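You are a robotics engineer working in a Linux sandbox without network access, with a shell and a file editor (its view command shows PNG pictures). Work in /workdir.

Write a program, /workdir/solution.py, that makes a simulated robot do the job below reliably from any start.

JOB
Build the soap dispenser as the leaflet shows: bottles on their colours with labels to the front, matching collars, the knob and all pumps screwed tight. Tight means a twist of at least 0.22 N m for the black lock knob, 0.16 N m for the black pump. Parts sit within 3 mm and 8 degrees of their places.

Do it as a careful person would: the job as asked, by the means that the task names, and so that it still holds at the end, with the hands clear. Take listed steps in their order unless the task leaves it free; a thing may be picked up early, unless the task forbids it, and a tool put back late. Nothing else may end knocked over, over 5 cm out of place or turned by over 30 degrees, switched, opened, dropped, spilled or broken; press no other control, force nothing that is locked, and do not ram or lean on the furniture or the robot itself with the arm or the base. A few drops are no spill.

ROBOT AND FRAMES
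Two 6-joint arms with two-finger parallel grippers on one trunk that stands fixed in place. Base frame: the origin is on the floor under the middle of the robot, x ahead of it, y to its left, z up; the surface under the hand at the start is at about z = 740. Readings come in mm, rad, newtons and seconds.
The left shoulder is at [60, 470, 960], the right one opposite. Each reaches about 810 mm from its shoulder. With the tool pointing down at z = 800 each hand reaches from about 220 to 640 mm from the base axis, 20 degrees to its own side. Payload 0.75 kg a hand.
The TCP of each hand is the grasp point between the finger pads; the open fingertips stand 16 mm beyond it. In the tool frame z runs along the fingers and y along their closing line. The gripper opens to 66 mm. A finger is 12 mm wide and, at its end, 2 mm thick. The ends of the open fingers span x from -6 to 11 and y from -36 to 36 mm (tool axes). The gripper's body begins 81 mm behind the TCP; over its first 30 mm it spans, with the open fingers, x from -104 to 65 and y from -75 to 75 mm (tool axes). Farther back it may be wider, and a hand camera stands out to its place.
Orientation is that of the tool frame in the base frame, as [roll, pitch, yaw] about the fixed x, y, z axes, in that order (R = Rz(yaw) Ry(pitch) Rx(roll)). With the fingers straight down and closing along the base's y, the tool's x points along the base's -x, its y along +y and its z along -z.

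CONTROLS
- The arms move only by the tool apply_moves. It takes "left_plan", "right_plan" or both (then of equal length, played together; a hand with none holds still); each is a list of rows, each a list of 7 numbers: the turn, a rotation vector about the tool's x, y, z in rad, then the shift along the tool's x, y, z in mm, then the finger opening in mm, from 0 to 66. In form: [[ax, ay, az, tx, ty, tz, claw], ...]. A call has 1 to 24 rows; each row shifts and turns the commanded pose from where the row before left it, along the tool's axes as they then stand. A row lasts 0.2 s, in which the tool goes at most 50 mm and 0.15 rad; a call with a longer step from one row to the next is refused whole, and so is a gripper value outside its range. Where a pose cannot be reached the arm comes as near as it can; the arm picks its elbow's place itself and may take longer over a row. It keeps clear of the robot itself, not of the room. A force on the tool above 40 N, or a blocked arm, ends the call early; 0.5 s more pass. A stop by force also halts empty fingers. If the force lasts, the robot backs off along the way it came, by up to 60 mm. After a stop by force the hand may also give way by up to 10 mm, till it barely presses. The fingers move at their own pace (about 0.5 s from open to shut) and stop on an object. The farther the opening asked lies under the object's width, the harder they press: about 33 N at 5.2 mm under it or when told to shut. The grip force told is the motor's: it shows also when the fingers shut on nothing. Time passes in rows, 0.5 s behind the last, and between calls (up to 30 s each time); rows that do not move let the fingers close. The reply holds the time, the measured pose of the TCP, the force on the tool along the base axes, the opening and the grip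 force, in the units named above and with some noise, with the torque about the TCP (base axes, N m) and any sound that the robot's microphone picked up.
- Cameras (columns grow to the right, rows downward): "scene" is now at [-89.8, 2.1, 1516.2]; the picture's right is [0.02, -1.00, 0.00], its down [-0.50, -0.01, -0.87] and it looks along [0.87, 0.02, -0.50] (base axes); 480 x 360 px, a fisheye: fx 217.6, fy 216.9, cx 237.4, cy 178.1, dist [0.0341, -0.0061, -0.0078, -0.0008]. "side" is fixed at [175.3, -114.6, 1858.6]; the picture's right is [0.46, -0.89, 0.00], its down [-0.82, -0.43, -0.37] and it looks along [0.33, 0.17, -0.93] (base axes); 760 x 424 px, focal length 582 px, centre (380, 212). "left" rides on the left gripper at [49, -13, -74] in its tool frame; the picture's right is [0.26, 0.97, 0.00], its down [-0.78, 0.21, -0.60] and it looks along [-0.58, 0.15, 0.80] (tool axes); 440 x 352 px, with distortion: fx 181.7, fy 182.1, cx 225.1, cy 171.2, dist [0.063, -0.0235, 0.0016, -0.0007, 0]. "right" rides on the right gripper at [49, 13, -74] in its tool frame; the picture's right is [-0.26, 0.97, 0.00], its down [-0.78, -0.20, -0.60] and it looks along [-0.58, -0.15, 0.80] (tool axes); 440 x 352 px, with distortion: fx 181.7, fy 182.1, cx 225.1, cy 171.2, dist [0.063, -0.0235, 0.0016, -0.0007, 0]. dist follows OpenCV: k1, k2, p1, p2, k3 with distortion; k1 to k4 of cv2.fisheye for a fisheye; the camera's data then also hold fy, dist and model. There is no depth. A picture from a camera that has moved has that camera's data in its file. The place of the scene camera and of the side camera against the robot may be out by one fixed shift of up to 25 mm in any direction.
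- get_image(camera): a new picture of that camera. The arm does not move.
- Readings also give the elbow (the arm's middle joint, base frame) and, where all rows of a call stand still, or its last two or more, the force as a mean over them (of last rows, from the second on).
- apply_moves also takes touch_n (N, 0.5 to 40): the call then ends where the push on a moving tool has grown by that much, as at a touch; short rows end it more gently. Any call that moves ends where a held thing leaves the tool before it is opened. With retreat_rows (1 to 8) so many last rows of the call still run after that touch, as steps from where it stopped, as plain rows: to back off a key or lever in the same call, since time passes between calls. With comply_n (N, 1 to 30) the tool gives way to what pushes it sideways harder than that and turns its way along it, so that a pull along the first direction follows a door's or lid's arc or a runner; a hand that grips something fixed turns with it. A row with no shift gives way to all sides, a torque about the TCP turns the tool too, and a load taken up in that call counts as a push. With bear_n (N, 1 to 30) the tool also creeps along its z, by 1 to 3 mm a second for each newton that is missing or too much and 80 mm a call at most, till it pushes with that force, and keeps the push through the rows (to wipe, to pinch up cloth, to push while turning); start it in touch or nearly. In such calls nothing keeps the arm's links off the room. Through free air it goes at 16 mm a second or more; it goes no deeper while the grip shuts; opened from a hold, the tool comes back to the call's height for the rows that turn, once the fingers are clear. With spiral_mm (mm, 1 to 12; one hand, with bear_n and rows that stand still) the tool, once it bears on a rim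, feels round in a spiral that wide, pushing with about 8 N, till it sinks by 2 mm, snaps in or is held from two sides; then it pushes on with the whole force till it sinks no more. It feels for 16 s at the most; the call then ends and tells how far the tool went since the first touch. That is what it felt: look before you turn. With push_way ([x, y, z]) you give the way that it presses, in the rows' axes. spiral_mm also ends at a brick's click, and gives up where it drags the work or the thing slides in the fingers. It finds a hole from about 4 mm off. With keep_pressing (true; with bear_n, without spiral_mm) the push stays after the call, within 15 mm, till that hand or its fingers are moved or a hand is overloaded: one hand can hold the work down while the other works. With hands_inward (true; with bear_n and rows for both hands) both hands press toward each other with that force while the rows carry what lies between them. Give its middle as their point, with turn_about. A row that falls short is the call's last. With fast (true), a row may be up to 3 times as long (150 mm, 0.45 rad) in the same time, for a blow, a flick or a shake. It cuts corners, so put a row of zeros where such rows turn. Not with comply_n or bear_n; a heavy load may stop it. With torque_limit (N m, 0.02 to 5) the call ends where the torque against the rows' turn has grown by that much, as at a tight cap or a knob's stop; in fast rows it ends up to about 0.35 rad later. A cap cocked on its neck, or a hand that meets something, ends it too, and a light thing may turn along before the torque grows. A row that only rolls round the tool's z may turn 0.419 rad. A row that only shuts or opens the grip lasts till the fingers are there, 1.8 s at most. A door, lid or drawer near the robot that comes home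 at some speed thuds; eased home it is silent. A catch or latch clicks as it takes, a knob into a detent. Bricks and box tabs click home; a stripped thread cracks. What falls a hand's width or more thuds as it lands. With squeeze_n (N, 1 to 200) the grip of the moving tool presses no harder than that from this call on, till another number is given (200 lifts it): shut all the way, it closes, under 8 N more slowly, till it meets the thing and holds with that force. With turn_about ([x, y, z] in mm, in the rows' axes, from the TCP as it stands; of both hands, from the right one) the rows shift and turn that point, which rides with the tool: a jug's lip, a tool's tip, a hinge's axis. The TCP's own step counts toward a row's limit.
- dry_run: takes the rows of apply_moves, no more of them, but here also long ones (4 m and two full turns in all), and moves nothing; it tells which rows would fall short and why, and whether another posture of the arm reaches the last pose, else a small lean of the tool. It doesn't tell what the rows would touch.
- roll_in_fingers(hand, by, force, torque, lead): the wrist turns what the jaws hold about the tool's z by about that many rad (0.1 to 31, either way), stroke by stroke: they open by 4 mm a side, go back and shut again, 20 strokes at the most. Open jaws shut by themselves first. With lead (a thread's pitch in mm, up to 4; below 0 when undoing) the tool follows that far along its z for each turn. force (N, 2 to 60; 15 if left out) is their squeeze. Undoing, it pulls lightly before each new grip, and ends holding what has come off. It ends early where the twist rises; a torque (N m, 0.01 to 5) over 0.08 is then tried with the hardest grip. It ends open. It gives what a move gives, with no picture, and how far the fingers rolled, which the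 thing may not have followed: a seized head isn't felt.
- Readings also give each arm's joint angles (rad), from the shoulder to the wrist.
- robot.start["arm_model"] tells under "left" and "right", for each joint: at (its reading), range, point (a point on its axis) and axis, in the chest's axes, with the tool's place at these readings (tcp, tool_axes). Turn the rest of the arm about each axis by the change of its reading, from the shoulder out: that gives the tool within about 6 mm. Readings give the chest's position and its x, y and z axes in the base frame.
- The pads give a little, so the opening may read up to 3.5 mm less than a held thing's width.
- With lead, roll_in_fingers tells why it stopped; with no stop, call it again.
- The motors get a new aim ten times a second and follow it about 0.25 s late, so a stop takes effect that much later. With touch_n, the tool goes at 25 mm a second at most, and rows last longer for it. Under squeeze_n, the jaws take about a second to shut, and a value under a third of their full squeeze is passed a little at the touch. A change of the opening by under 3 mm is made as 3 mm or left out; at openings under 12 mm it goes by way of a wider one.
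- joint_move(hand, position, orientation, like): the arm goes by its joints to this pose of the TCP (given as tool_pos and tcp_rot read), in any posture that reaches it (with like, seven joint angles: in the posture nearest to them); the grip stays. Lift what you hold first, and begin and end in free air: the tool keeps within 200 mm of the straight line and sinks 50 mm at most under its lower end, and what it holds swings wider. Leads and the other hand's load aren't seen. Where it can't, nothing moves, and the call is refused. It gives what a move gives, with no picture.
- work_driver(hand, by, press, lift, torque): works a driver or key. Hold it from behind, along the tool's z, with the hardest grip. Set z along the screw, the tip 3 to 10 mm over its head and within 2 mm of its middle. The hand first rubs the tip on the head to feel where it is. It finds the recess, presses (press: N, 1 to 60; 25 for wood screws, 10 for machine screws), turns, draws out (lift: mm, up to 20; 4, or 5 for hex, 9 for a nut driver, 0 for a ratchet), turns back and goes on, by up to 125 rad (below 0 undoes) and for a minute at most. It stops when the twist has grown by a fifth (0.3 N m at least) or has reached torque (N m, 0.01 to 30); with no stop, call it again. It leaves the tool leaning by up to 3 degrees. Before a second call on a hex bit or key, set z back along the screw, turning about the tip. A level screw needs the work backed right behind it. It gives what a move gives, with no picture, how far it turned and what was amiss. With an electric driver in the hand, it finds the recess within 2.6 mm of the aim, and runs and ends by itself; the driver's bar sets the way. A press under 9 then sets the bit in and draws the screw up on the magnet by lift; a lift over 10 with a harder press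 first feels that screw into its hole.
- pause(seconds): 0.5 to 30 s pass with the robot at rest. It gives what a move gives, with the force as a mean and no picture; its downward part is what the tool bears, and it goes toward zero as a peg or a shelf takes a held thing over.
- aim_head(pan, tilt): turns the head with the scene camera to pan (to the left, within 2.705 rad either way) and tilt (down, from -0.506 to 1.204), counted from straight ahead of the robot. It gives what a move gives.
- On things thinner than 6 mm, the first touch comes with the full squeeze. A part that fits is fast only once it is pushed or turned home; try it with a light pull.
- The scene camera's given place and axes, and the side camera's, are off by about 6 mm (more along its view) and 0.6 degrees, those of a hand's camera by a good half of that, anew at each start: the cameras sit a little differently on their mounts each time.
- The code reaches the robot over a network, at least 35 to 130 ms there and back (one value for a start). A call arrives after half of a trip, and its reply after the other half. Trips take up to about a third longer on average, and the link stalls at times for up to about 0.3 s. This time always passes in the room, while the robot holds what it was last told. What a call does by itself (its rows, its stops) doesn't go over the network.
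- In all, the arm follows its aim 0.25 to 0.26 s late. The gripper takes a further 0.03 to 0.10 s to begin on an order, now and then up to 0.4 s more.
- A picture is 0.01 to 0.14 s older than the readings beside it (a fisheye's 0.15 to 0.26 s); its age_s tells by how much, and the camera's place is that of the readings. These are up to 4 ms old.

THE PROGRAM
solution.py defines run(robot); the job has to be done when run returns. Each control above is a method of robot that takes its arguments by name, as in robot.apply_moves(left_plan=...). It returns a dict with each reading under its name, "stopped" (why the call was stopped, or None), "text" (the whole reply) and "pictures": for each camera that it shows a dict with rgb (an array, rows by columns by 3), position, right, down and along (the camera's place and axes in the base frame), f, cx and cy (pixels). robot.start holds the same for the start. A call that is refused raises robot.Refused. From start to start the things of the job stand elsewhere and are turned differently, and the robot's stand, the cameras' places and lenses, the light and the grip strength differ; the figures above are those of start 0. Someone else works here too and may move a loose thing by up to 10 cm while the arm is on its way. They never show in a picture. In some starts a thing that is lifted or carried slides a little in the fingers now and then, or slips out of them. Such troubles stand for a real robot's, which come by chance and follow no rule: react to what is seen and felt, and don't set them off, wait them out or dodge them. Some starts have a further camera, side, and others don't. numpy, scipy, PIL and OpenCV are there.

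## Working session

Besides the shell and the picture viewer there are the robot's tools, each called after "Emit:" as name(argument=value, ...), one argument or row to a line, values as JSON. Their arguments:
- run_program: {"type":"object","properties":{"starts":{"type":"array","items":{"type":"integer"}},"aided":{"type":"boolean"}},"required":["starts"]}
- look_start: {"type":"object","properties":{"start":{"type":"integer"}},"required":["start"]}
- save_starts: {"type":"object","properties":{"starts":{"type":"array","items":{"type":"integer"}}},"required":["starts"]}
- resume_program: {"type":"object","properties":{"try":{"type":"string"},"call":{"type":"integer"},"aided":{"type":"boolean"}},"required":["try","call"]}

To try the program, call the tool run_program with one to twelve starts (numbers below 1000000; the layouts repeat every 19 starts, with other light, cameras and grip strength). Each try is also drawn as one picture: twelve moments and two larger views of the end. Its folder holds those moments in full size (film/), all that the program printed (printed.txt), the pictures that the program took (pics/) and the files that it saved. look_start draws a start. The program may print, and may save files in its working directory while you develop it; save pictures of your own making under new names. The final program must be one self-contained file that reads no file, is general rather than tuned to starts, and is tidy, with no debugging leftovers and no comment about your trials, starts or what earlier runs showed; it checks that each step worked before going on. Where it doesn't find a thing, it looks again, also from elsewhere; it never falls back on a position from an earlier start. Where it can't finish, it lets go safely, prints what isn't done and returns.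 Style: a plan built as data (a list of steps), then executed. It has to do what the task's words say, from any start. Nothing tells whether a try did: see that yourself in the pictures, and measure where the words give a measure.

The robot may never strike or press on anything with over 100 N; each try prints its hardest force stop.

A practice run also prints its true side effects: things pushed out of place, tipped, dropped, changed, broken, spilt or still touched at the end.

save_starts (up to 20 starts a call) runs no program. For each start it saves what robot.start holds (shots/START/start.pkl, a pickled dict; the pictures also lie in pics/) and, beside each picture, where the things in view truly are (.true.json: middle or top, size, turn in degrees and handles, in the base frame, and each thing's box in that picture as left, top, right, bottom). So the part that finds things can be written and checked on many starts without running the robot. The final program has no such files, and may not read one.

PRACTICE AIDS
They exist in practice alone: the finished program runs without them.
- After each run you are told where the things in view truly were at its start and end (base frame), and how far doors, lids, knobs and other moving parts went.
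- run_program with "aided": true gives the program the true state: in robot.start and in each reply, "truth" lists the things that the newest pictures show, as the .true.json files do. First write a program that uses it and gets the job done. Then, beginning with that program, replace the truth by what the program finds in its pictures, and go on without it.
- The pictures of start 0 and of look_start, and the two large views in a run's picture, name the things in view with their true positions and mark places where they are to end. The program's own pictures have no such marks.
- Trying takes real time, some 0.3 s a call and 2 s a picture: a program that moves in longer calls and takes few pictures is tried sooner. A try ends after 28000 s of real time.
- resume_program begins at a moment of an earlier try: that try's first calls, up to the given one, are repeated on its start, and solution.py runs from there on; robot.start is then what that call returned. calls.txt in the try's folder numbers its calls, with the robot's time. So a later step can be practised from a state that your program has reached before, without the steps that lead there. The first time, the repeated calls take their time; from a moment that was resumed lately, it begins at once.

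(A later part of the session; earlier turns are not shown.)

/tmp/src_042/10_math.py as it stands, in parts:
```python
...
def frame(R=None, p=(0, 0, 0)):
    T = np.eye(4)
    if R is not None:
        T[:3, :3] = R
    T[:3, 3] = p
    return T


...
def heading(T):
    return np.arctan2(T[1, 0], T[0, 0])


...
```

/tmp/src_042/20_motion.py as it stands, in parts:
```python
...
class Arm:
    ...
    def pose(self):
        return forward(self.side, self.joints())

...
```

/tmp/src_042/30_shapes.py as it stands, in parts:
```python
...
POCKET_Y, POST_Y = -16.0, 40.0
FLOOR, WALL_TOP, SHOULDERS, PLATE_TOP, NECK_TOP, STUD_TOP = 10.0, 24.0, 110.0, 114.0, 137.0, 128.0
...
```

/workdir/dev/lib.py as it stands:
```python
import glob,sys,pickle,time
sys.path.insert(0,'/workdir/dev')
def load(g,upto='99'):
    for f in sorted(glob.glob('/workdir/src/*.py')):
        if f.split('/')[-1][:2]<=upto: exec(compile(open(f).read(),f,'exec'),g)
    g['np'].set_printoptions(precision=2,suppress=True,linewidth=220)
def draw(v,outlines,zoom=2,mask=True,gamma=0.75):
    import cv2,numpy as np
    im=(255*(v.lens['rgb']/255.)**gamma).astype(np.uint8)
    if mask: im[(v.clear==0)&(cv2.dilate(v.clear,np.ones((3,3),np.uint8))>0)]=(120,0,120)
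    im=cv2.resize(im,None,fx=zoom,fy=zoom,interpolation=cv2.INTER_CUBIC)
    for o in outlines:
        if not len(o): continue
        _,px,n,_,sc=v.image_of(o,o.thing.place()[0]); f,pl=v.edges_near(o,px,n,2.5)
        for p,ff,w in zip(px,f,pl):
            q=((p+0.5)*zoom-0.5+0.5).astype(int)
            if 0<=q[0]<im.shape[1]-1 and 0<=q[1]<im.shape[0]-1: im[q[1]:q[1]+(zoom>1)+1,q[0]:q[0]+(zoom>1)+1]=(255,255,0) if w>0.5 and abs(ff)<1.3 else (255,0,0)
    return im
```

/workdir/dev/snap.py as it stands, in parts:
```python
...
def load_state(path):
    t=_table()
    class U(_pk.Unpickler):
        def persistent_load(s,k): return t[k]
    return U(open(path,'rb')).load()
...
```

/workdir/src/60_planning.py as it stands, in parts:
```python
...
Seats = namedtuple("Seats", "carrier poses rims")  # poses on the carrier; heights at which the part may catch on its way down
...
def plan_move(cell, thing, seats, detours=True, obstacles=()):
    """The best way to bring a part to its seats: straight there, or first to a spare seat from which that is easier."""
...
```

```bash
cd /workdir; cat src/80_steps.py
```

```text
# ---------------------------------------------------------------- taking and putting

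HOVER = 8.0
HEMMED_IN = 8.0  # the cost of a grip from which a part had better lie elsewhere
PECKS = 18


def survey(cell, step):
    """Finds every thing of the job, and with that the offsets of both arms."""
    cell.link.call("aim_head", pan=0.0, tilt=0.95)
    for arm in cell.arms.values():
        cell.park(arm)
    cell.look_over()
    while cell.unseen:
        side, x, y, yaw = cell.unseen.pop(0)
        cell.look_at(patch(x, y, 130), [side], cell.things, yaw=yaw, distances=(240, 310))
    for thing in cell.things:
        if thing.kind in LOOKOUTS and thing.kind != "leaflet":
            cell.seek(thing)
    feet = np.vstack([apply(thing.pose(), thing.shape.skin) for thing in cell.things if thing.kind in LOOKOUTS and thing.known])
    cell.ground = cv2.convexHull(feet[feet[:, 2] < TABLE + 20, :2].astype(np.float32))
    return True


def aim(cell, arm, goal, point, within):
    """Moves and looks by turns till a point of the tool hovers a short dip above a goal that follows the belief."""
    for _ in range(3):
        arm.settle(goal(), point, 4.0, HOVER, 4.0)
        cell.look(arm)
        off, turn = arm.miss(goal(), point)
        if off < 5 and turn < 0.03:
            break
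    arm.settle(goal(), point, within, HOVER, 4.0)


def holds(arm, thing):
    return abs(arm.width() + 1 - thing.handling.width) < 4.5


def lift(arm, thing, rise):
    """Raises a part that has just been gripped; one that lies under the robot's platform is drawn out first."""
    tool, under = arm.pose(), overhung(thing, thing.pose())
    if under:
        tool = shifted(tool, (under, 0, 7))
        if not arm.follow(arm.line(lifted(arm.pose(), 7), 10.0) + arm.line(tool, 10.0, lifted(arm.pose(), 7)), free=False):
            return False
    return arm.go(within_reach(arm.side, lifted(tool, rise)), 15.0, free=False)


def take(cell, thing, move):
    """Comes at a part from behind the grasp, looking as it goes, grips it and lifts it."""
    if move.cost == np.inf:
        cell.inspect(thing)
        raise Trouble(f"no hand can get at the {thing.kind}")
    arm, handling, grasp, planned = move.arm, move.handling, move.grasp, thing.pose() @ move.grasp

    def check_place():
        distance, turn = apart(thing.pose() @ grasp, planned)
        if thing.astray or distance > 20 or turn > 0.25 or thing.shape is SHAPES[thing.kind] and thing.kind in LABELLED:
            raise Trouble(f"the {thing.kind} is not as it was seen")

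    def short_of_it(distance):
        """A leaning hand keeps a little above its line, as it may sag."""
        return lifted(backed(thing.pose() @ grasp, distance), 7 * norm(planned[:2, 2]))

    arm.claw, thing.handling, cell.tried = handling.opening, handling, (arm, planned)
    cell.travel(arm, within_reach(arm.side, short_of_it(STANDOFF)))
    if thing not in cell.look(arm):
        thing.astray = True
    check_place()
    if not arm.go(short_of_it(8), 16.0):
        thing.doubt(thing.slack)
        raise Trouble(f"the hand was stopped short of the {thing.kind}")
    cell.look(arm)
    check_place()
    reached = arm.reach(thing.pose() @ grasp, handling.depth, 1.5)
    if reached and handling.depth == FLUSH:
        arm.dip((0, 0, FLUSH), arm.level((0, 0, FLUSH)) - 7)
    gripped = reached and arm.grip(0) and holds(arm, thing)
    if thing.carrier:
        thing.carrier.doubt(JOSTLED)
    if not gripped:
        thing.doubt(thing.slack)
        raise Trouble(f"the fingers missed the {thing.kind}")
    for other in cell.things:
        if other.carrier is thing:
            other.put(other.pose(), SURE)
    rise = 110 if thing.carrier or thing.kind == "pump" else 45
    aside = apply(inverse(arm.pose()) @ thing.pose(), handling.pinch)[1] * arm.pose()[:3, 1]
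    thing.put(shifted(thing.pose(), -aside), GRIPPED, arm.hand)
    if not lift(arm, thing, rise):
        raise Trouble(f"the {thing.kind} did not come up")
    cell.look(arm)
    if thing.astray:
        raise Trouble(f"the {thing.kind} is not seen in the fingers")


def lower(arm, point, rim, spacing):
    """Dips a point of the tool past a rim's level, pecking along a spiral where the part catches; tells whether it got past."""
    goal = forward(arm.side, arm.dipped(arm.joints(), point, rim))
    for _ in range(2):
        if arm.level(point) > rim + 5:
            arm.dip(point, rim + 2.5, free=True)
    if arm.level(point) > rim - 2.5:
        arm.dip(point, rim - 8)
    caught = np.inf
    for k in range(1, PECKS):
        caught = min(caught, arm.level(point))
        if caught < rim - 2.5 or arm.width() < 3:
            break
        arm.dip(point, caught + 5, free=True)
        aside = shifted(goal, spacing * k ** 0.5 * rz(2.4 * k)[:, 0])
        aside = spun(aside, apply(goal, point), 0.008 * k ** 0.5 * np.sin(1.7 * k))
        arm.dip(point, caught - 8, first=[arm.trimmed(aside, point)] * 2)
    return arm.level(point) < rim - 2.5


def put(cell, thing, move):
    """Lowers a held part past each rim onto its seat, and lets go of it."""
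    arm, carrier, rims = move.arm, move.seats.carrier, move.seats.rims

    def seat():
        return carrier.pose() @ move.seat if carrier else move.seat

    def height():
        return thing.pose()[2, 3] - seat()[2, 3]

    def check_grip():
        if not holds(arm, thing):
            raise Trouble(f"the {thing.kind} slipped out of the fingers")

    def goal(above):
        """The tool's pose that has the part above its seat, as long as the part hangs about as planned."""
        tool = lifted(seat(), above) @ inverse(thing.pose()) @ arm.pose()
        check_grip()
        if thing.astray or apart(tool, seat() @ move.grasp)[1] > 0.25 or strain(arm, tool) == np.inf:
            raise Trouble(f"the {thing.kind} has shifted in the fingers")
        return tool

    cell.tried, thing.bound_for, thing.turned, thing.wrings = (arm, goal(0)), carrier and (carrier, move.seat), 0.0, 0
    cell.travel(arm, shifted(goal(0), (overhung(thing, seat()), 0, max(rims, default=0) + 18)))
    thing.doubt(0.5 * GRIPPED)
    shown = cell.look(arm)
    if carrier and not any(carrier in (other, other.carrier) for other in shown):
        cell.look_from_behind(arm)
    if carrier and carrier.astray or apart(goal(0), cell.tried[1])[0] > 35:
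        raise Trouble(f"the place for the {thing.kind} is not as it was seen")
    for passed, rim in zip((np.inf, *rims), rims):
        depth = (rims[-1] - rim) * (thing.kind == "pump")
        for attempt in range(3):
            check_grip()
            point = apply(inverse(arm.pose()) @ thing.pose(), (0, 0, depth))
            if attempt or passed > rim + 15:
                aim(cell, arm, lambda: goal(rim), point, 1.5 if depth else 0.5)
                check_grip()
            if lower(arm, point, seat()[2, 3] + rim + depth, 2.0 if depth else 0.65):
                break
            arm.dip(point, arm.level(point) + HOVER, free=True)
            thing.doubt(0.5 * GRIPPED)
        else:
            raise Trouble(f"the {thing.kind} catches on its way down")
    point = apply(inverse(arm.pose()), thing.pose()[:3, 3])
    if height() > 8:
        arm.go(goal(2), 5.0, free=False)
    if height() > 1:
        arm.dip(point, seat()[2, 3] - 7)
    check_grip()
    thing.doubt(0.5 * GRIPPED)
    cell.look(arm)
    if height() > 4.5 or thing.pose()[:3, 2] @ seat()[:3, 2] < np.cos(0.2):
        raise Trouble(f"the {thing.kind} does not go all the way down")
    unsteady = thing.kind == "plate" and thing.fallen  # its fall may have pushed the rest away
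    slack = PERCHED if carrier else STANDING if upright(seat()) and not unsteady else LYING
    if carrier:
        thing.put(seat(), SET_DOWN, carrier)
        carrier.doubt(JOSTLED)
    else:
        thing.put(shifted(seat(), (thing.pose() - seat())[:3, 3] * [1, 1, 0]), 0.4 * slack)
    thing.slack = slack
    arm.let_go(thing.handling.opening, 50)
    cell.confirm(thing, arm)


def set_aside(cell, thing):
    """Sets a held part down on a spare seat; where it hangs too askew for that, or is not seen, it is lowered there as it is."""
    arm, spares = cell.arms[thing.carrier.side], spare_seats(cell, thing)
    for move in (plan_move(cell, thing, spare, False) for spare in spares):
        if move.cost < np.inf and not thing.astray:
            return put(cell, thing, move)
    spots = np.vstack([spare.poses[:, :3, 3] for spare in spares if not spare.carrier] or [[*thing.pose()[:2, 3], TABLE]])
    spot = spots[np.argmin(norm(spots - thing.pose()[:3, 3]))]
    goal = shifted(arm.pose(), spot - [*thing.pose()[:2, 3], apply(thing.pose(), thing.shape.skin)[:, 2].min()])
    cell.travel(arm, lifted(goal, 40))
    arm.go(within_reach(arm.side, goal), 10.0, free=False)
    thing.lose()
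    arm.let_go(thing.handling.opening, 50)


def seated(thing, seats):
    """Where a part lies on one of the seats, that seat turned as the part is; else None."""
    error = inverse(seats.carrier.pose() @ seats.poses[0]) @ thing.pose()
    turn = norm(turn_of(error[:3, :3])) if len(seats.poses) == 1 else np.arccos(min(error[2, 2], 1))
    if norm(error[:2, 3]) < 4.5 and -10 < error[2, 3] < 3.5 and turn < np.radians(6):
        return thing.pose() @ inverse(error) @ frame(rz(heading(error) * (len(seats.poses) > 1)))
    return None


def fit_part(cell, step):
    """Tells whether a part is in its place on the stand; if not, brings it there, or to a spare seat on its way."""
    stand = cell.thing("stand")
    yaws = [0.0] if step.kind in (*LABELLED, "plate") else np.arange(12) * np.pi / 6
    seats = Seats(stand, np.array([frame(rz(yaw), step.place) for yaw in yaws]), step.rims)
    loose = [thing for thing in cell.things if thing.kind == step.kind and not thing.fixed]
    thing = min(loose, key=lambda thing: (not thing.held, thing.found, thing.carrier is not stand, thing.carrier is None))
    cell.seek(stand)
    if not thing.held:
        cell.seek(thing)
        if thing.kind in LABELLED:
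            cell.seek_label(thing)
        if seated(thing, seats) is not None:
            thing.put(seated(thing, seats), SEATED + TURNED * [0, 0, thing.kind == "pump", 0, 0, 0], stand)
            thing.fixed = stand.fixed = True
            return True
        take(cell, thing, plan_move(cell, thing, seats))
    move = plan_move(cell, thing, seats)
    put(cell, thing, move) if move.cost < np.inf and not thing.astray else set_aside(cell, thing)
    return False


def make_room(cell, step):
    """Tells whether the finished dispenser would leave each lying pump within reach; if not, moves one of them aside."""
    def grip(thing, *obstacles):
        return plan_move(cell, thing, Seats(None, thing.pose()[None], ()), False, obstacles)

    dispenser = fixture("dispenser", cell.thing("stand").pose())
    for thing in cell.things:
        if thing.kind == step.kind and not thing.carrier and (not thing.found or grip(thing, dispenser).cost > HEMMED_IN):
            cell.seek(thing)
            cell.inspect(thing)
            cell.seek(thing)
            if grip(thing, dispenser).cost > grip(thing).cost + HEMMED_IN:
                take(cell, thing, grip(thing))
        if thing.held:
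            set_aside(cell, thing)
            return False
    return True


# ---------------------------------------------------------------- screwing

# The part's height when it is down; the grip's height on it, its depth beyond the TCP, its width and the opening for it;
# mm a turn; the rad till the thread has surely caught and till the part is down, and the N m asked then; how far from level
# the closing line may get in a stroke.
Thread = namedtuple("Thread", "down pinch depth width opening pitch catch turn twist slant")
THREADS = {"knob": Thread(PLATE_TOP, 10.5, 11.0, 28.0, 46.0, 1.25, 1.5, 37.2, 0.22, 0.26),
           "pump": Thread(NECK_TOP - 14, 38.0, 7.0, 23.0, OPEN, 3.0, 0.0, 12.7, 0.16, 0.29)}
STROKE_LEANS = (0.0, 0.07, 0.14, 0.21, 0.28, 0.36, 0.45, 0.55, 0.65)
CATCHING_SLANT = 0.08  # more would tip a part off a thread that has not caught yet
SPOUT_CLEAR = 0.8  # shutting fingers push a spout aside till it is within this angle of the middle between them


def screwing_pose(thing, yaw, lean):
    """Where the tool grips a screwed part; slanting fingers keep higher, off what lies under it."""
    R, thread, (x, y, z) = turned(lean) @ pointing(yaw), THREADS[thing.kind], thing.pose()[:3, 3]
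    z = max(z, TABLE + thread.down + 8 * abs(R[2, 1])) + thread.pinch + 4 * norm(lean)
    return frame(R, [x, y, z] - thread.depth * R[:, 2])


def plan_strokes(cell, thing, slant):
    """The arm and the lean (a turn off the upright) that allow the best strokes, and the yaws at which these end and begin."""
    scenery, thread, options = cell.scenery(thing), THREADS[thing.kind], []
    for arm in cell.arms.values():
        bearing = np.arctan2(*(thing.pose()[:3, 3] - shoulder(arm.side))[[1, 0]])
        yaws = bearing + np.arange(-60, 61) * 0.05
        for lean in np.outer(STROKE_LEANS, -rz(bearing)[:, 1]):
            tools = np.array([screwing_pose(thing, yaw, lean) for yaw in yaws])
            costs = np.maximum(strain(arm, tools), crowding(scenery, tools, thread.opening + 4))
            usable = (costs < 1.9) & (np.abs(tools[:, 2, 1]) < slant)
            for a, b in np.flatnonzero(np.diff(np.r_[0, usable, 0])).reshape(-1, 2):
                merit = (yaws[b - 1] - yaws[a]) * (1 - norm(lean)) * (1 - 0.1 * arm.parked)
                options.append((merit, arm, lean, yaws[a], yaws[b - 1]))
    best = max(options, key=lambda option: option[0], default=[0])
    if best[0] > 0.1:
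        return best[1:]
    if slant < thread.slant:
        return plan_strokes(cell, thing, 2 * slant)
    raise Trouble(f"no hand can turn the {thing.kind}")


def stroke_start(thing, last, first):
    """The earliest yaw at which the fingers can shut beside a pump's spout, and how far they turn the pump on in doing so."""
    if thing.kind != "pump":
        return first, 0.0
    ahead = np.clip((np.pi - first + last) / 2 + 0.2, 0.45, SPOUT_CLEAR)
    behind = np.clip(np.pi - first + last + 0.2 - ahead, 0.45, 1.15)
    lead = (first - heading(thing.pose()) + np.pi / 2 + behind) % np.pi - behind
    return first - max(0.0, lead - ahead), max(0.0, -lead - SPOUT_CLEAR)


class Stroke:
    """A clockwise turn of a hand round a screwed part, made by the last joint alone; shoulder and elbow yield to the thread."""

    def __init__(self, arm, thing):
        self.arm, self.thing, self.joints, self.width, self.asked = arm, thing, arm.joints(), arm.width(), 0.0

    def on(self, angle, pace=0.4, **options):
        angles = np.linspace(self.asked, self.asked + angle, int(abs(angle) / pace - 1e-6) + 2)[1:]
        start = np.r_[self.joints[0], self.arm.joints()[1:3], self.joints[3:]]
        free = self.arm.follow([start + np.r_[np.zeros(5), SIDE[self.arm.side] * a] for a in angles], free=False, **options)
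        self.asked = angles[-1] if free else self.made()
        return free

    def made(self):
        return SIDE[self.arm.side] * (self.arm.joints() - self.joints)[5]

    def turn(self):
        """How far the part has turned: as far as the closing line, seen from above."""
        first, last = (heading(tool @ frame(rz(np.pi / 2))) for tool in (forward(self.arm.side, self.joints), self.arm.pose()))
        return self.made() + wrap(first - last - self.made())

    def twist(self):
        return self.arm.twist_about(self.thing.pose()[:3, 3])

    def holds(self):
        """Whether the part is between the fingers, and not rolling out of them."""
        width = THREADS[self.thing.kind].width - 1
        return abs(self.arm.width() - width) < 4.5 and self.arm.width() > min(self.width, width) - 1.5

    def wring(self, span, idle):
        """Adds twist in small steps; tells whether it has come to what is asked, with less to spare after the fingers slipped."""
        twists, needed = [], THREADS[self.thing.kind].twist + max(0.0, 0.05 - 0.02 * self.thing.wrings)
        while self.asked < span and len(twists) < 12 and self.holds():
            self.on(0.03)
            twists.append(self.twist() - idle)
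            if twists[-1] > needed + 0.07 or sum(twists[-3:]) > 3 * needed:
                return self.holds()
        self.thing.wrings += sum(sorted(twists)[-3:]) > 2 * needed
        return False


def grip_head(cell, arm, thing, lean, last, first):
    """Looks at a screwed part and grips it for a stroke; gives the stroke's yaw, and how far the grip has turned the part."""
    seen, thread = thing in cell.look(arm), THREADS[thing.kind]
    yaw, pushed = stroke_start(thing, last, first)
    if not arm.reach(screwing_pose(thing, yaw, lean), thread.depth):
        raise Trouble(f"the fingers did not get round the {thing.kind}")
    if arm.grip(0) < 3 and not seen:
        thing.lose()
        raise Trouble(f"the {thing.kind} has come off")
    if not Stroke(arm, thing).holds():
        raise Trouble(f"the fingers missed the {thing.kind}")
    if thing.turned < 0.5 * thread.turn:
        arm.dip((0, 0, thread.depth), arm.level((0, 0, thread.depth)) - 2)
    return yaw, pushed


def screw(cell, thing, slant, enough):
    """Makes strokes till a part has turned far enough or takes the twist; tells whether it takes it."""
    stand, thread = cell.thing("stand"), THREADS[thing.kind]
    arm, lean, last, first = plan_strokes(cell, thing, slant)
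    stopped_at = None
    for _ in range(int(3 * thread.turn / (first - last)) + 6):
        arm.claw, yaw = thread.opening, stroke_start(thing, last, first)[0]
        if stopped_at is None:
            cell.travel(arm, backed(screwing_pose(thing, yaw, lean), 45))
        else:
            Stroke(arm, thing).on(stopped_at - yaw)
        yaw, pushed = grip_head(cell, arm, thing, lean, last, first)
        stroke, span = Stroke(arm, thing), yaw - last
        brisk = np.clip(thread.turn - 0.7 - thing.turned - pushed, 0, span)
        free = brisk < 0.05 or stroke.on(brisk, min(0.4, span / 3), torque_limit=1.3 * thread.twist + 0.7 * norm(lean))
        if free and brisk > 0.3:
            arm.idle_twists.append(stroke.twist())
        idle = np.clip(np.median(arm.idle_twists), 0.02, 0.16)
        while free and stroke.asked < span - 0.05 and stroke.holds() and stroke.twist() - idle < 0.65 * thread.twist:
            free = stroke.on(min(span - stroke.asked, 0.5), 0.06, torque_limit=0.8 * thread.twist + 0.15 * norm(lean))
        stiff = not free or not stroke.holds() or stroke.twist() - idle >= 0.65 * thread.twist
        tight = stiff and stroke.wring(span + 0.1, idle)
        turn = stroke.turn() + pushed
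        thing.turned, thing.spout_votes = thing.turned + turn, 0.0
        thing.put(spun(lifted(thing.pose(), -turn * thread.pitch / (2 * np.pi)), thing.pose()[:3, 3], -turn), TURNED, stand)
        stand.doubt(JOSTLED)
        stopped_at = None if stiff or thing.turned > enough else yaw - stroke.made()
        arm.let_go(thread.opening, 50 if stopped_at is None else 38 * (thing.kind == "pump"))
        if tight or thing.turned > enough:
            cell.look(arm)
            return tight
    raise Trouble(f"the {thing.kind} does not turn on")


def tighten(cell, step):
    """Screws the part at a place down and tells that it is tight; one that has come off is first brought back."""
    thread, place = THREADS[step.kind], apply(cell.thing("stand").pose(), step.place)
    things = [thing for thing in cell.things
              if thing.kind == step.kind and thing.fixed and norm(thing.pose()[:3, 3] - place) < 30]
    if not things:
        fit_part(cell, step)
        return False
    if things[0].turned < thread.catch:
        screw(cell, things[0], CATCHING_SLANT, thread.catch)
    if not screw(cell, things[0], thread.slant, thread.turn + 10):
        raise Trouble(f"the {step.kind} does not get tight")
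    if things[0].turned < 0.8 * thread.turn:
        raise Trouble(f"the {step.kind} jams before it is down")
    return True
```

```bash
cd /workdir; head -c 1500 runs/042_start401/calls.txt; echo; ls runs/042_start401 runs/042_start401/pics | head -30; cat runs/042_start401/pics/$(ls runs/042_start401/pics | grep json | tail -1); echo; cat dev/replay.py; ls runs/037_start306/snaps | head -8
```

```text
1 1.6 s aim_head
2 2.4 s joint_move
3 6.8 s apply_moves
4 7.6 s joint_move
5 10.8 s apply_moves
6 10.8 s get_image
7 18.8 s apply_moves
8 18.8 s get_image
9 32.8 s apply_moves
10 32.8 s get_image
11 51.5 s apply_moves
12 51.5 s get_image
13 59.5 s apply_moves
14 59.5 s get_image
15 68.5 s apply_moves
16 71.1 s apply_moves
17 71.2 s get_image
18 81.6 s apply_moves
19 81.7 s get_image
20 91.9 s apply_moves
21 92.0 s get_image
22 96.5 s apply_moves
23 96.5 s get_image
24 100.9 s apply_moves
25 106.2 s apply_moves
26 106.3 s get_image
27 108.2 s apply_moves
28 108.3 s get_image
29 109.4 s apply_moves
30 110.2 s apply_moves
31 111.0 s apply_moves
32 111.8 s apply_moves
33 113.2 s apply_moves
34 114.8 s apply_moves
35 114.9 s get_image
36 119.2 s apply_moves
37 119.2 s get_image
38 121.1 s apply_moves
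39 121.2 s get_image
40 123.4 s apply_moves
41 124.3 s apply_moves
42 124.4 s get_image
43 125.4 s apply_moves
44 126.1 s apply_moves
45 126.9 s apply_moves
46 127.7 s apply_moves
47 128.9 s apply_moves
48 130.1 s apply_moves
49 131.3 s apply_moves
50 131.3 s get_image
51 132.5 s apply_moves
52 133.4 s apply_moves
53 135.2 s apply_moves
54 135.3 s get_image
55 138.2 s apply_moves
56 138.2 s get_image
57 140.4 s apply_moves
58 140.4 s get_image
59 141.6 s apply_moves
60 142.4 s apply_moves
61 143.1 s apply_moves
62 144.6 s apply_moves
63 146.2 s apply_moves
64 146.3 s get_image
65 149.8 s apply_moves
66 149.9 s get_image
67 151.1 s apply_moves
68 151.2 s get_image
69 152.2 s apply_move
runs/042_start401:
calls.txt
film
film.png
pics
printed.txt
solution.py

runs/042_start401/pics:
000_left.json
000_left.png
000_right.json
000_right.png
000_scene.json
000_scene.png
000_side.json
000_side.png
007_scene.json
007_scene.png
010_right.json
010_right.png
013_right.json
013_right.png
016_right.json
016_right.png
019_right.json
019_right.png
023_left.json
023_left.png
026_left.json
{"position": [223.8, -205.6, 1000.8], "right": [0.2514, 0.9664, -0.0529], "down": [0.8892, -0.209, 0.407], "along": [0.3823, -0.1493, -0.9119], "f": 181.7, "cx": 225.1, "cy": 171.2, "fy": 182.1, "dist": [0.063, -0.0235, 0.0016, -0.0007, 0], "model": "radial", "age_s": 0.032}
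# helpers: replay a saved look
import os; os.environ['OMP_NUM_THREADS']=os.environ['OPENBLAS_NUM_THREADS']='1'
from lib import *; load(globals(),'99'); exec(open('/workdir/dev/snap.py').read())
Thing.sightings,Thing.spout_votes,Thing.label_votes=2,0.0,np.zeros(4)
class Still:
    def __init__(s,cam,pic): s.r={'pictures':{cam:pic}}
    def get_image(s,camera): return s.r
def replay(run,n):
    d=glob.glob(f'/workdir/runs/{run}*')[0]; cell,cam,pic,truth,seek=load_state(f'{d}/snaps/look{n}.pk')
    cell.link.robot=Still(cam,pic); return cell,cam,pic,truth,[cell.things[k] for k in seek]
def shot(cell,view,zoom=2,things=None):
    sc=Scenery(cell.things); view.refresh()
    return draw(view,[view.trace(t,sc) for t in things or cell.things if t.known and len(t.shape.edges) and t.kind!='leaflet'],zoom)
def relook(run,n,zoom=2,before=False):
    cell,cam,pic,truth,seek=replay(run,n); arm=cell.arms[cam]; keep={}; g=globals(); O=g['observe']
    def ob(view,things,belief):
        keep['view']=view
        if before: keep['before']=shot(cell,view,zoom)
        keep['seen']=O(view,things,belief); return keep['seen']
    g['observe']=ob
    try: t=time.time(); cell.look(arm,seek); dt=time.time()-t
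    finally: g['observe']=O
    print(run,n,f'{dt:.1f}s',tell(cell,keep['seen'],truth))
    return cell,keep
def save(ims,cols=2,name='/tmp/v.png',width=1300):
    h,w=ims[0].shape[:2]; ims=ims+[np.zeros_like(ims[0])]*(-len(ims)%cols)
    im=np.vstack([np.hstack(ims[k:k+cols]) for k in range(0,len(ims),cols)])
    if im.shape[1]>width: im=cv2.resize(im,None,fx=width/im.shape[1],fy=width/im.shape[1],interpolation=cv2.INTER_AREA)
    cv2.imwrite(name,im[...,::-1])
if __name__=='__main__':
    ims=[]
    for a in sys.argv[1:]:
        run,n=a.split(':'); cell,k=relook(run,int(n)); ims.append(shot(cell,k['view']))
    save(ims,min(2,len(ims)))
look10.pk
look102.pk
look106.pk
look109.pk
look111.pk
look117.pk
look119.pk
look12.pk
```

```bash
cd /workdir; cat > /tmp/e_cost2.py <<'E'
import sys; sys.path.insert(0,'/workdir/dev')
from replay import *
for run in sys.argv[1:]:
    cell,n,k=load_state(f'/workdir/runs/{run}/snaps/step3.pk')
    thing=cell.thing('plate'); seats=Seats(cell.thing('stand'),np.array([frame(p=(0,POCKET_Y,SHOULDERS))]),(27,18))
    m=plan_move(cell,thing,seats); print(run,np.round(thing.pose()[:3,3]),round(np.degrees(heading(thing.pose()))),m.cost,m.arm and m.arm.side, m.handling and m.handling.pinch, m.seats and m.seats.carrier and m.seats.carrier.kind)
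    r=cell.thing('rest'); print(' rest',np.round(r.pose()[:3,3]),round(np.degrees(heading(r.pose()))))
E
timeout 200 python3 /tmp/e_cost2.py 037_start306 037_start308
```

```text
037_start306 [ 218. -217.  754.] -86 1.7527216418285447 right [ 0. 43.  2.] stand
 rest [ 218. -217.  740.] -86
037_start308 [194.  -8. 754.] -88 6.644598654493126 right [ 0. 40.  2.] stand
 rest [194.  -8. 740.] -88
```

```bash
cd /workdir; cat dev/mk.sh; cat dev/99*.py 2>/dev/null | head -120; ls dev
```

```text
# usage: mk.sh [stop_at] [resume snapshot]
cd /workdir; { cat src/*.py dev/snap.py; echo "STOP_AT=${1:-99}; RESUME='${2:-}'; ONLY=[${3:-}]; DROP=[${4:-}]"; cat dev/harness.py; } > solution.py; python3 -c "exec(open('solution.py').read())" && echo built
allfake.sh
ba.py
c1.py
c2.py
c3.py
calls.py
cam.py
col.py
e1.py
e2.py
e3.py
e4.py
e5.py
ed.py
exp_knob.py
explib.py
fake.py
fing.py
fitkin.py
geo.py
geo4.py
harness.py
joints.py
kin.py
layouts.py
leads.py
lib.py
m1.py
m2.py
m3.py
m4.py
m5.py
m6.py
m7.py
m8.py
m9.py
mech.py
mk.sh
moved.py
replay.py
show.py
snap.py
stat.py
t1.py
t10.py
t11.py
t12.py
t13.py
t14.py
t15.py
t16.py
t17.py
t18.py
t19.py
t2.py
t20.py
t20b.py
t21.py
t22.py
t23.py
t24.py
t25.py
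t26.py
t27.py
t28.py
t29.py
t3.py
t4.py
t5.py
t6.py
t7.py
t8.py
t9.py
tr.py
view.py
w2.py
worlds.pkl
worlds.py
worlds_old.pkl
worlds_raw.pkl
```

```bash
cd /workdir; cat dev/harness.py; cp solution.py /tmp/solution_042.py; bash dev/mk.sh 0
```

```text
class _D: n=0; log=[]; truth=None; seen={}; pic=None; out=None; t=0
def _say(*a): print(f"#{_D.n} t{_D.t:.0f}",*a,file=_D.out,flush=True)
def _where(): return '>'.join(f.name for f in _tb.extract_stack() if f.name in('survey','take','put','aim','lower','tighten','recover','seek','seek_label','let_go','settle','travel','park','wring','on','grip','finish','dip','confirm','inspect','lift','set_aside','look_from_behind'))
_call=Link.call
def _logged(s,c,**a):
    r=_call(s,c,**a); _D.n+=1; _D.t=r.get('t',_D.t)
    _D.log.append((_D.n,c,_where(),a,{k:v for k,v in r.items() if k not in('pictures','arm_model')}))
    if c=='get_image':
        _D.truth=r.get('truth'); _D.pic=r['pictures'][a['camera']]
        dump_state((_D.cell,a['camera'],_D.pic,_D.truth,[_D.cell.things.index(t) for t in getattr(_D,'seeking',())]),f'snaps/look{_D.n}.pk')
    if r.get('stopped') or 'out of reach' in r['text'] or 'heard' in r['text'] or 'sound' in r['text']:
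        _say('   >>',_where(),' | '.join(l for l in r['text'].split('\n') if not l.startswith(('left_','right_','t:','chest','head','left joints','right joints','taken')))[:330])
    return r
Link.call=_logged
_observe,_fit0=observe,fit
def observe(view,things,belief):
    _D.seen=_observe(view,things,belief); return _D.seen
_look=Cell.look
def _looked(s,arm,seeking=()):
    _D.seeking=seeking; known=[t for t in s.things if t.known and not t.astray]; t0=_tm.process_time(); r=_look(s,arm,seeking)
    new=[short(t.kind) for t in s.things if t.known and not t.astray and t not in known]
    _say('  look',arm.side[0],_where(),f'{_tm.process_time()-t0:.1f}s',('NEW '+' '.join(new)) if new else '',tell(s,_D.seen,_D.truth)); return r
Cell.look=_looked
_plan_move=plan_move
def plan_move(cell,thing,seats,*a):
    m=_plan_move(cell,thing,seats,*a)
    if m.cost==np.inf: _say(" plan",thing.kind,"NONE"); return m
    _say(f" plan {thing.kind} {m.arm.side} h{CARRYING[thing.kind].index(m.handling)} cost {m.cost:.1f} lean {np.arccos(min(1,-m.grasp[2,2]))*np.sign(-m.grasp[2,0]):.2f}",'' if m.seats is seats else f'via {m.seat[:2,3].round()}'); return m
_plan_strokes=plan_strokes
def plan_strokes(*a):
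    o=_plan_strokes(*a); _say(f" strokes {o[0].side} lean {norm(o[1]):.2f} span {o[3]-o[2]:.1f}"); return o
def _wrap(owner,name,text):
    f=owner[name] if isinstance(owner,dict) else getattr(owner,name)
    def g(*a,**k):
        n=_D.n; r=f(*a,**k); _say('   ',name,f'[{_D.n-n}]',text(r,*a,**k)); return r
    if isinstance(owner,dict): owner[name]=g
    else: setattr(owner,name,g)
_f=lambda v,d=1:'('+','.join(f'{x:.{d}f}' for x in v)+')'
_wrap(Arm,'settle',lambda r,s,goal,point,*a,**k:f"{r} off {s.miss(goal,point)[0]:.1f} {1e3*s.miss(goal,point)[1]:.0f}mrad z {s.level(point)-apply(goal,point)[2]:.1f} q3 {s.read_joints()[2]:.2f}")
_wrap(Arm,'grip',lambda r,s,o:f"{o} -> {r} F{_f(s.reading('wrist_force'),0)} grip {s.reading('finger_force')}")
_lower=lower
def lower(arm,point,rim,*a): _D.before=apply(forward(arm.side,arm.dipped(arm.joints(),point,rim)),point); return _lower(arm,point,rim,*a)
_dip=Arm.dip
def _dipped(s,point,level,free=False,first=()):
    r=_dip(s,point,level,free,first)
    if 'lower' in _where(): _say('      dip',free,_f(apply(s.pose(),point)-_D.before),f'asked {level-_D.before[2]:.1f}','Fz',s.reading('wrist_force')[2])
    return r
Arm.dip=_dipped
_wrap(_G,'lower',lambda r,arm,point,rim,*a:f"{r} {_f(apply(arm.pose(),point)-_D.before)} F{_f(arm.reading('wrist_force'),0)} w {arm.width()}")
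def _placed(r,cell,thing,move):
    e=inverse((move.seats.carrier.pose() if move.seats.carrier else np.eye(4))@move.seat)@thing.pose()
    return f"off {_f(e[:3,3])} turn {_f(np.degrees(turn_of(e[:3,:3])))}"
_wrap(_G,'put',_placed)
_spout=note_spout
def note_spout(view,pump,sc):
    a=pump.pose(); _spout(view,pump,sc)
    if apart(a,pump.pose())[1]>0.01: _say(' SPOUT turned',np.degrees(apart(a,pump.pose())[1]).round())
_wrap(Stroke,'on',lambda r,s,angle,*a,**k:f"{r} {angle:.2f} made {s.made():.2f} twist {s.twist():.2f} lead {1e3*s.arm.lead()[5]:.0f} w {s.arm.width()} slant {s.arm.pose()[2,1]:.2f} F{_f(s.arm.reading('wrist_force'),0)} M{_f(s.arm.reading('moment'),2)}")
_recover=recover
def recover(cell):
    import sys; _say(' TROUBLE',sys.exc_info()[1]); _recover(cell)
_move=Cell.move
def _dropping(s,arm,goal):
    held=s.held_by(arm)
    if held and DROP and 'put' in _where():
        share,aside=DROP.pop(0); arm.take_command()
        if aside is not None: goal=shifted(arm.pose(),aside)
        path=timed(arm.side,route(arm,s.scenery(),goal,held)); rows=arm.rows_for(arm.commands_for(path)); k=max(1,int(share*len(rows)))
        rows=rows[:k]+[r[:6]+[min(66,held.handling.width+8)] for r in rows[k:k+2]]+[[0,0,0,0,0,0,min(66,held.handling.width+8)]]*2
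        arm.send(rows); _say(' DROPPED',held.kind,held.pose()[:3,3].round()); arm.go(lifted(arm.pose(),10)); arm.grip(0)
        raise Trouble('forced drop')
    _move(s,arm,goal)
Cell.move=_dropping
_perform,_survey,_build,_Cell,_run=perform,survey,build_plan,Cell,run
class _Stop(BaseException): pass
def perform(cell,step):
    if step.action is _survey: return None if RESUME else _perform(cell,step)
    k=_D.words.index(step.words)-1
    if k<0: _say('STEP -1'); return _perform(cell,step)
    if ONLY and k not in ONLY: return
    if ONLY and step.kind=='pump' and step.action is fit_part:
        for t in cell.things:
            if t.kind=='pump' and t.carrier is cell.thing('rack'): t.fixed=True
        if all(t.fixed for t in cell.things if t.kind=='pump'): raise _Stop
    dump_state((cell,_D.n,k),f'snaps/step{k}.pk'); _say(f'STEP {k}',step.words)
    if k>=STOP_AT:
        if STOP_AT==0:
            for t in cell.things:
                if t.kind=='pump' and t.carrier is None:
                    for yaw in (0.0,1.0,-1.0): cell.look_at(apply(t.pose(),t.shape.skin[::7]),['right'],yaw=yaw,distances=(130,170))
            dump_state((cell,_D.n,k),'snaps/world.pk')
        raise _Stop
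    _perform(cell,step)
    if step.action is tighten: _say(' turned',[round(t.turned,2) for t in cell.things if t.turned])
def build_plan(stand):
    plan=_build(stand); _D.words=[s.words for s in plan]; return plan[_D.first+1 if RESUME else 0:]
def run(robot):
    _os.makedirs('snaps',exist_ok=True); _D.out=open('trace.txt','w'); _D.first=0
    if RESUME:
        _D.cell,_D.n,_D.first=load_state(RESUME); _D.cell.link.robot=robot; _D.cell.link.readings=robot.start
    else: _D.cell=_Cell(robot)
    keep=_D.cell; _G['Cell']=type('Cell',(),{'__new__':lambda c,r:(_G.__setitem__('Cell',_Cell),keep)[1]})
    try: _run(robot)
    except _Stop: pass
    finally: _say('END'); _pk.dump(_D.log,open('calls.pk','wb'))
built
```

```bash
cd /workdir; bash dev/mk.sh 3 "" 3
```

```text
built
```

Emit:
run_program(
  starts=[401,403],
)

```text
start 401: the program ran to its end; ended at 92 s after 25 calls; force stops 0; side effects: none; picture: runs/043_start401/film.png
truly, at the start (base frame, mm): dispenser stand middle [407.0, -165.0, 804.0], turned -96.0 degrees; orange shampoo bottle middle [370.0, 242.0, 803.0], turned -69.0 degrees; green conditioner bottle middle [376.0, 20.0, 803.0], turned -70.0 degrees; blue shower gel bottle middle [460.0, 55.0, 803.0], turned -63.0 degrees; lock plate middle [242.0, -213.0, 756.0], turned -86.0 degrees; orange collar middle [215.0, 14.0, 744.0], turned -139.0 degrees; green collar middle [235.0, 174.0, 744.0], turned -109.0 degrees; blue collar middle [287.0, 16.0, 744.0], turned -56.0 degrees; black lock knob middle [326.0, -472.0, 749.0], turned -111.0 degrees; black pump middle [435.0, -421.0, 823.0], turned -114.0 degrees; black pump middle [418.0, -494.0, 823.0], turned -98.0 degrees; black pump middle [401.0, -565.0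, 823.0], turned -90.0 degrees; oak pump rack middle [426.0, -495.0, 794.0], turned -104.0 degrees; oak plate rest middle [220.0, -215.0, 747.0], turned -86.0 degrees; leaflet middle [654.0, -109.0, 873.0], turned -84.0 degrees
truly, at the end (base frame, mm): dispenser stand middle [407.0, -165.0, 804.0], turned -96.0 degrees; orange shampoo bottle middle [370.0, 242.0, 803.0], turned -69.0 degrees; green conditioner bottle middle [376.0, 20.0, 803.0], turned -70.0 degrees; blue shower gel bottle middle [460.0, 55.0, 803.0], turned -63.0 degrees; lock plate middle [242.0, -213.0, 756.0], turned -86.0 degrees; orange collar middle [215.0, 14.0, 744.0], turned -139.0 degrees; green collar middle [235.0, 174.0, 744.0], turned -109.0 degrees; blue collar middle [287.0, 16.0, 744.0], turned -56.0 degrees; black lock knob middle [326.0, -472.0, 749.0], turned -111.0 degrees; black pump middle [435.0, -421.0, 823.0], turned -114.0 degrees; black pump middle [418.0, -494.0, 823.0], turned -98.0 degrees; black pump middle [401.0, -565.0, 823.0], turned -90.0 degrees; oak plate rest middle [220.0, -215.0, 747.0], turned -86.0 degrees; oak pump rack middle [426.0, -495.0, 794.0], turned -104.0 degrees; leaflet middle [654.0, -109.0, 873.0], turned -84.0 degrees

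start 403: the program ran to its end; ended at 67 s after 25 calls; force stops 0; side effects: none; picture: runs/043_start403/film.png
truly, at the start (base frame, mm): dispenser stand middle [407.0, -18.0, 804.0], turned -85.0 degrees; orange shampoo bottle middle [326.0, 457.0, 803.0], turned -117.0 degrees; green conditioner bottle middle [448.0, 218.0, 803.0], turned -73.0 degrees; blue shower gel bottle middle [528.0, 333.0, 803.0], turned 129.0 degrees; lock plate middle [212.0, -8.0, 756.0], turned -87.0 degrees; orange collar middle [233.0, 296.0, 744.0], turned -79.0 degrees; green collar middle [378.0, 307.0, 744.0], turned -65.0 degrees; blue collar middle [275.0, 221.0, 744.0], turned -116.0 degrees; black lock knob middle [300.0, -201.0, 749.0], turned -97.0 degrees; black pump middle [411.0, -274.0, 823.0], turned -100.0 degrees; black pump middle [411.0, -348.0, 823.0], turned -84.0 degrees; black pump middle [411.0, -422.0, 823.0], turned -76.0 degrees; oak plate rest middle [190.0, -9.0, 747.0], turned -87.0 degrees; leaflet middle [619.0, -77.0, 873.0], turned -87.0 degrees; oak pump rack middle [419.0, -347.0, 794.0], turned -90.0 degrees
truly, at the end (base frame, mm): dispenser stand middle [407.0, -18.0, 804.0], turned -85.0 degrees; orange shampoo bottle middle [326.0, 457.0, 803.0], turned -117.0 degrees; green conditioner bottle middle [448.0, 218.0, 803.0], turned -73.0 degrees; blue shower gel bottle middle [528.0, 333.0, 803.0], turned 129.0 degrees; lock plate middle [212.0, -8.0, 756.0], turned -87.0 degrees; orange collar middle [233.0, 296.0, 744.0], turned -79.0 degrees; green collar middle [378.0, 307.0, 744.0], turned -65.0 degrees; blue collar middle [275.0, 221.0, 744.0], turned -116.0 degrees; black lock knob middle [300.0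, -201.0, 749.0], turned -97.0 degrees; black pump middle [411.0, -274.0, 823.0], turned -100.0 degrees; black pump middle [411.0, -348.0, 823.0], turned -84.0 degrees; black pump middle [411.0, -422.0, 823.0], turned -76.0 degrees; oak pump rack middle [419.0, -347.0, 794.0], turned -90.0 degrees; oak plate rest middle [190.0, -9.0, 747.0], turned -87.0 degrees; leaflet middle [619.0, -77.0, 873.0], turned -87.0 degrees
```

```bash
cd /workdir; timeout 200 python3 /tmp/e_cost2.py 043_start401 043_start403; cut -c1-330 runs/043_start401/trace.txt; cut -c1-330 runs/043_start403/trace.txt
```

```text
043_start401 [ 219. -217.  754.] -86 1.2431420359522594 right [ 0. 43.  2.] stand
 rest [ 219. -217.  740.] -86
043_start403 [194. -10. 754.] -87 6.667311595880124 right [ 0. 40.  2.] stand
 rest [194. -10. 740.] -87
#8 t17   look r survey 7.8s NEW pump knob rack 0.90/134  stan 0.99/59  pump 0.69/72  knob 1.00/29
#10 t28   look r survey 11.3s NEW blco pump pump rack 0.83/123  orbo 0.65/44  grbo 0.82/91  blbo 0.90/86  stan 0.98/140  pump 0.81/52  knob 1.00/25  blco 0.97/40  pump 0.81/74  pump 0.73/87
#12 t42   look r survey 3.1s  rack 0.99/113  blbo 0.86/13  stan 0.94/230  knob 1.00/27
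#14 t49   look r survey 3.3s NEW rest plat orbo 0.93/100  grbo 0.90/110  blbo 0.93/95  stan 0.96/214  plat 1.00/187
#17 t59   look l survey 6.2s NEW orco grco rack 0.79/57  orbo 0.98/78  grbo 0.85/54  blbo 0.86/60  stan 0.76/10  plat! 0.42/61  blco 1.00/17  pump 0.83/15  pump! 0.60/28  pump! 0.63/25  knob 1.00/8  orco 1.00/17  grco 0.92/28
#19 t70   look l survey 4.9s  orbo 1.00/101  grbo 0.55/11  blbo 0.98/145
#21 t80   look l survey 2.9s NEW plat grbo 0.98/106  blbo 0.82/149  stan 0.86/62  plat 0.85/159  orco 1.00/48  grco 1.00/74  blco 1.00/58
#23 t86   look l survey 3.0s NEW pump pump rack 0.92/75  orbo 0.99/81  grbo 0.81/24  blbo 0.91/87  stan 0.80/79  orco 0.96/38  grco 0.86/78  pump 0.96/25  pump 0.67/35  pump 0.79/38  knob 1.00/9
#25 t92   look l survey>seek 0.2s  rack 0.93/93  grbo 0.82/180  stan 0.93/104  plat 0.84/191  orco 0.87/55  blco 1.00/73  pump 0.73/53  pump 0.69/51  pump 0.73/53  knob 1.00/13
#25 t92 STEP -1
#25 t92 STEP 3 lay the lock plate over the necks
#25 t92 END
#8 t16   look r survey 6.2s  rack 1.00/60
#10 t26   look r survey 11.7s NEW rest plat orco grco blco pump pump pump knob rack 0.82/139  orbo 0.91/49  grbo 0.78/50  blbo 0.81/41  stan 0.87/79  plat 0.88/88  orco 1.00/14  grco 1.00/14  blco 0.98/15  pump 0.97/40  pump 0.81/37  pump 0.81/41  knob 1.00/16
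#12 t42   look r survey 0.2s  rack 0.98/102  stan 0.98/133  pump 0.82/36  pump 0.90/56  knob 1.00/35
#14 t46   look r survey 0.2s  rack 0.99/50  orbo 0.98/69  grbo 0.89/89  blbo 0.95/57  stan 0.91/142  plat 1.00/34  orco 0.96/24  grco 0.91/22  blco 0.99/28  pump 0.97/60  knob 0.99/30
#17 t52   look l survey 0.5s  rack 1.00/59  orbo 0.74/111  grbo 0.92/103  stan 0.72/78  plat 0.45/96  orco 1.00/48  grco 0.99/46  blco 1.00/42  pump 0.00/11  pump 1.00/13  knob 1.00/13
#19 t56   look l survey 0.2s  orbo 0.89/127  grbo 0.85/48  blbo 0.99/82  stan 0.97/96  grco 1.00/62  blco 1.00/24
#21 t60   look l survey 0.2s  rack 0.99/97  grbo 0.83/143  stan 0.94/148  plat 0.85/116  orco 0.90/51  blco 1.00/69  pump 0.95/15  pump 0.93/45  knob 1.00/18
#23 t64   look l survey 0.2s  grbo 0.99/94  blbo 1.00/35  stan 0.99/55  plat 1.00/23  grco 0.72/75  blco 1.00/14  knob 1.00/17
#25 t67   look l survey>seek 0.2s  rack 0.92/221  pump 0.81/67  pump 0.76/65  pump 0.85/84
#25 t67 STEP -1
#25 t67 STEP 3 lay the lock plate over the necks
#25 t67 END
```

```bash
cd /workdir; bash dev/mk.sh 4; tail -75 runs/042_start401/calls.txt | head -20; wc -l runs/042_start40[13]/calls.txt; cat runs/042_start403/printed.txt | cut -c1-150 | head -4
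```

```text
built
123 227.2 s apply_moves
124 228.8 s apply_moves
125 231.5 s apply_moves
126 231.6 s get_image
127 234.6 s apply_moves
128 234.6 s get_image
129 239.2 s apply_moves
130 239.3 s get_image
131 240.2 s apply_moves
132 241.0 s apply_moves
133 242.6 s apply_moves
134 245.3 s apply_moves
135 245.4 s get_image
136 248.4 s apply_moves
137 248.4 s get_image
138 253.1 s apply_moves
139 253.1 s get_image
140 254.1 s apply_moves
141 254.9 s apply_moves
142 256.5 s apply_moves
 197 runs/042_start401/calls.txt
 221 runs/042_start403/calls.txt
 418 total
While trying to lay the lock plate over the necks: no hand can get at the plate.
While trying to lay the lock plate over the necks: no hand can get at the plate.
While trying to lay the lock plate over the necks: no hand can get at the plate.
While trying to lay the lock plate over the necks: no hand can get at the plate.
```

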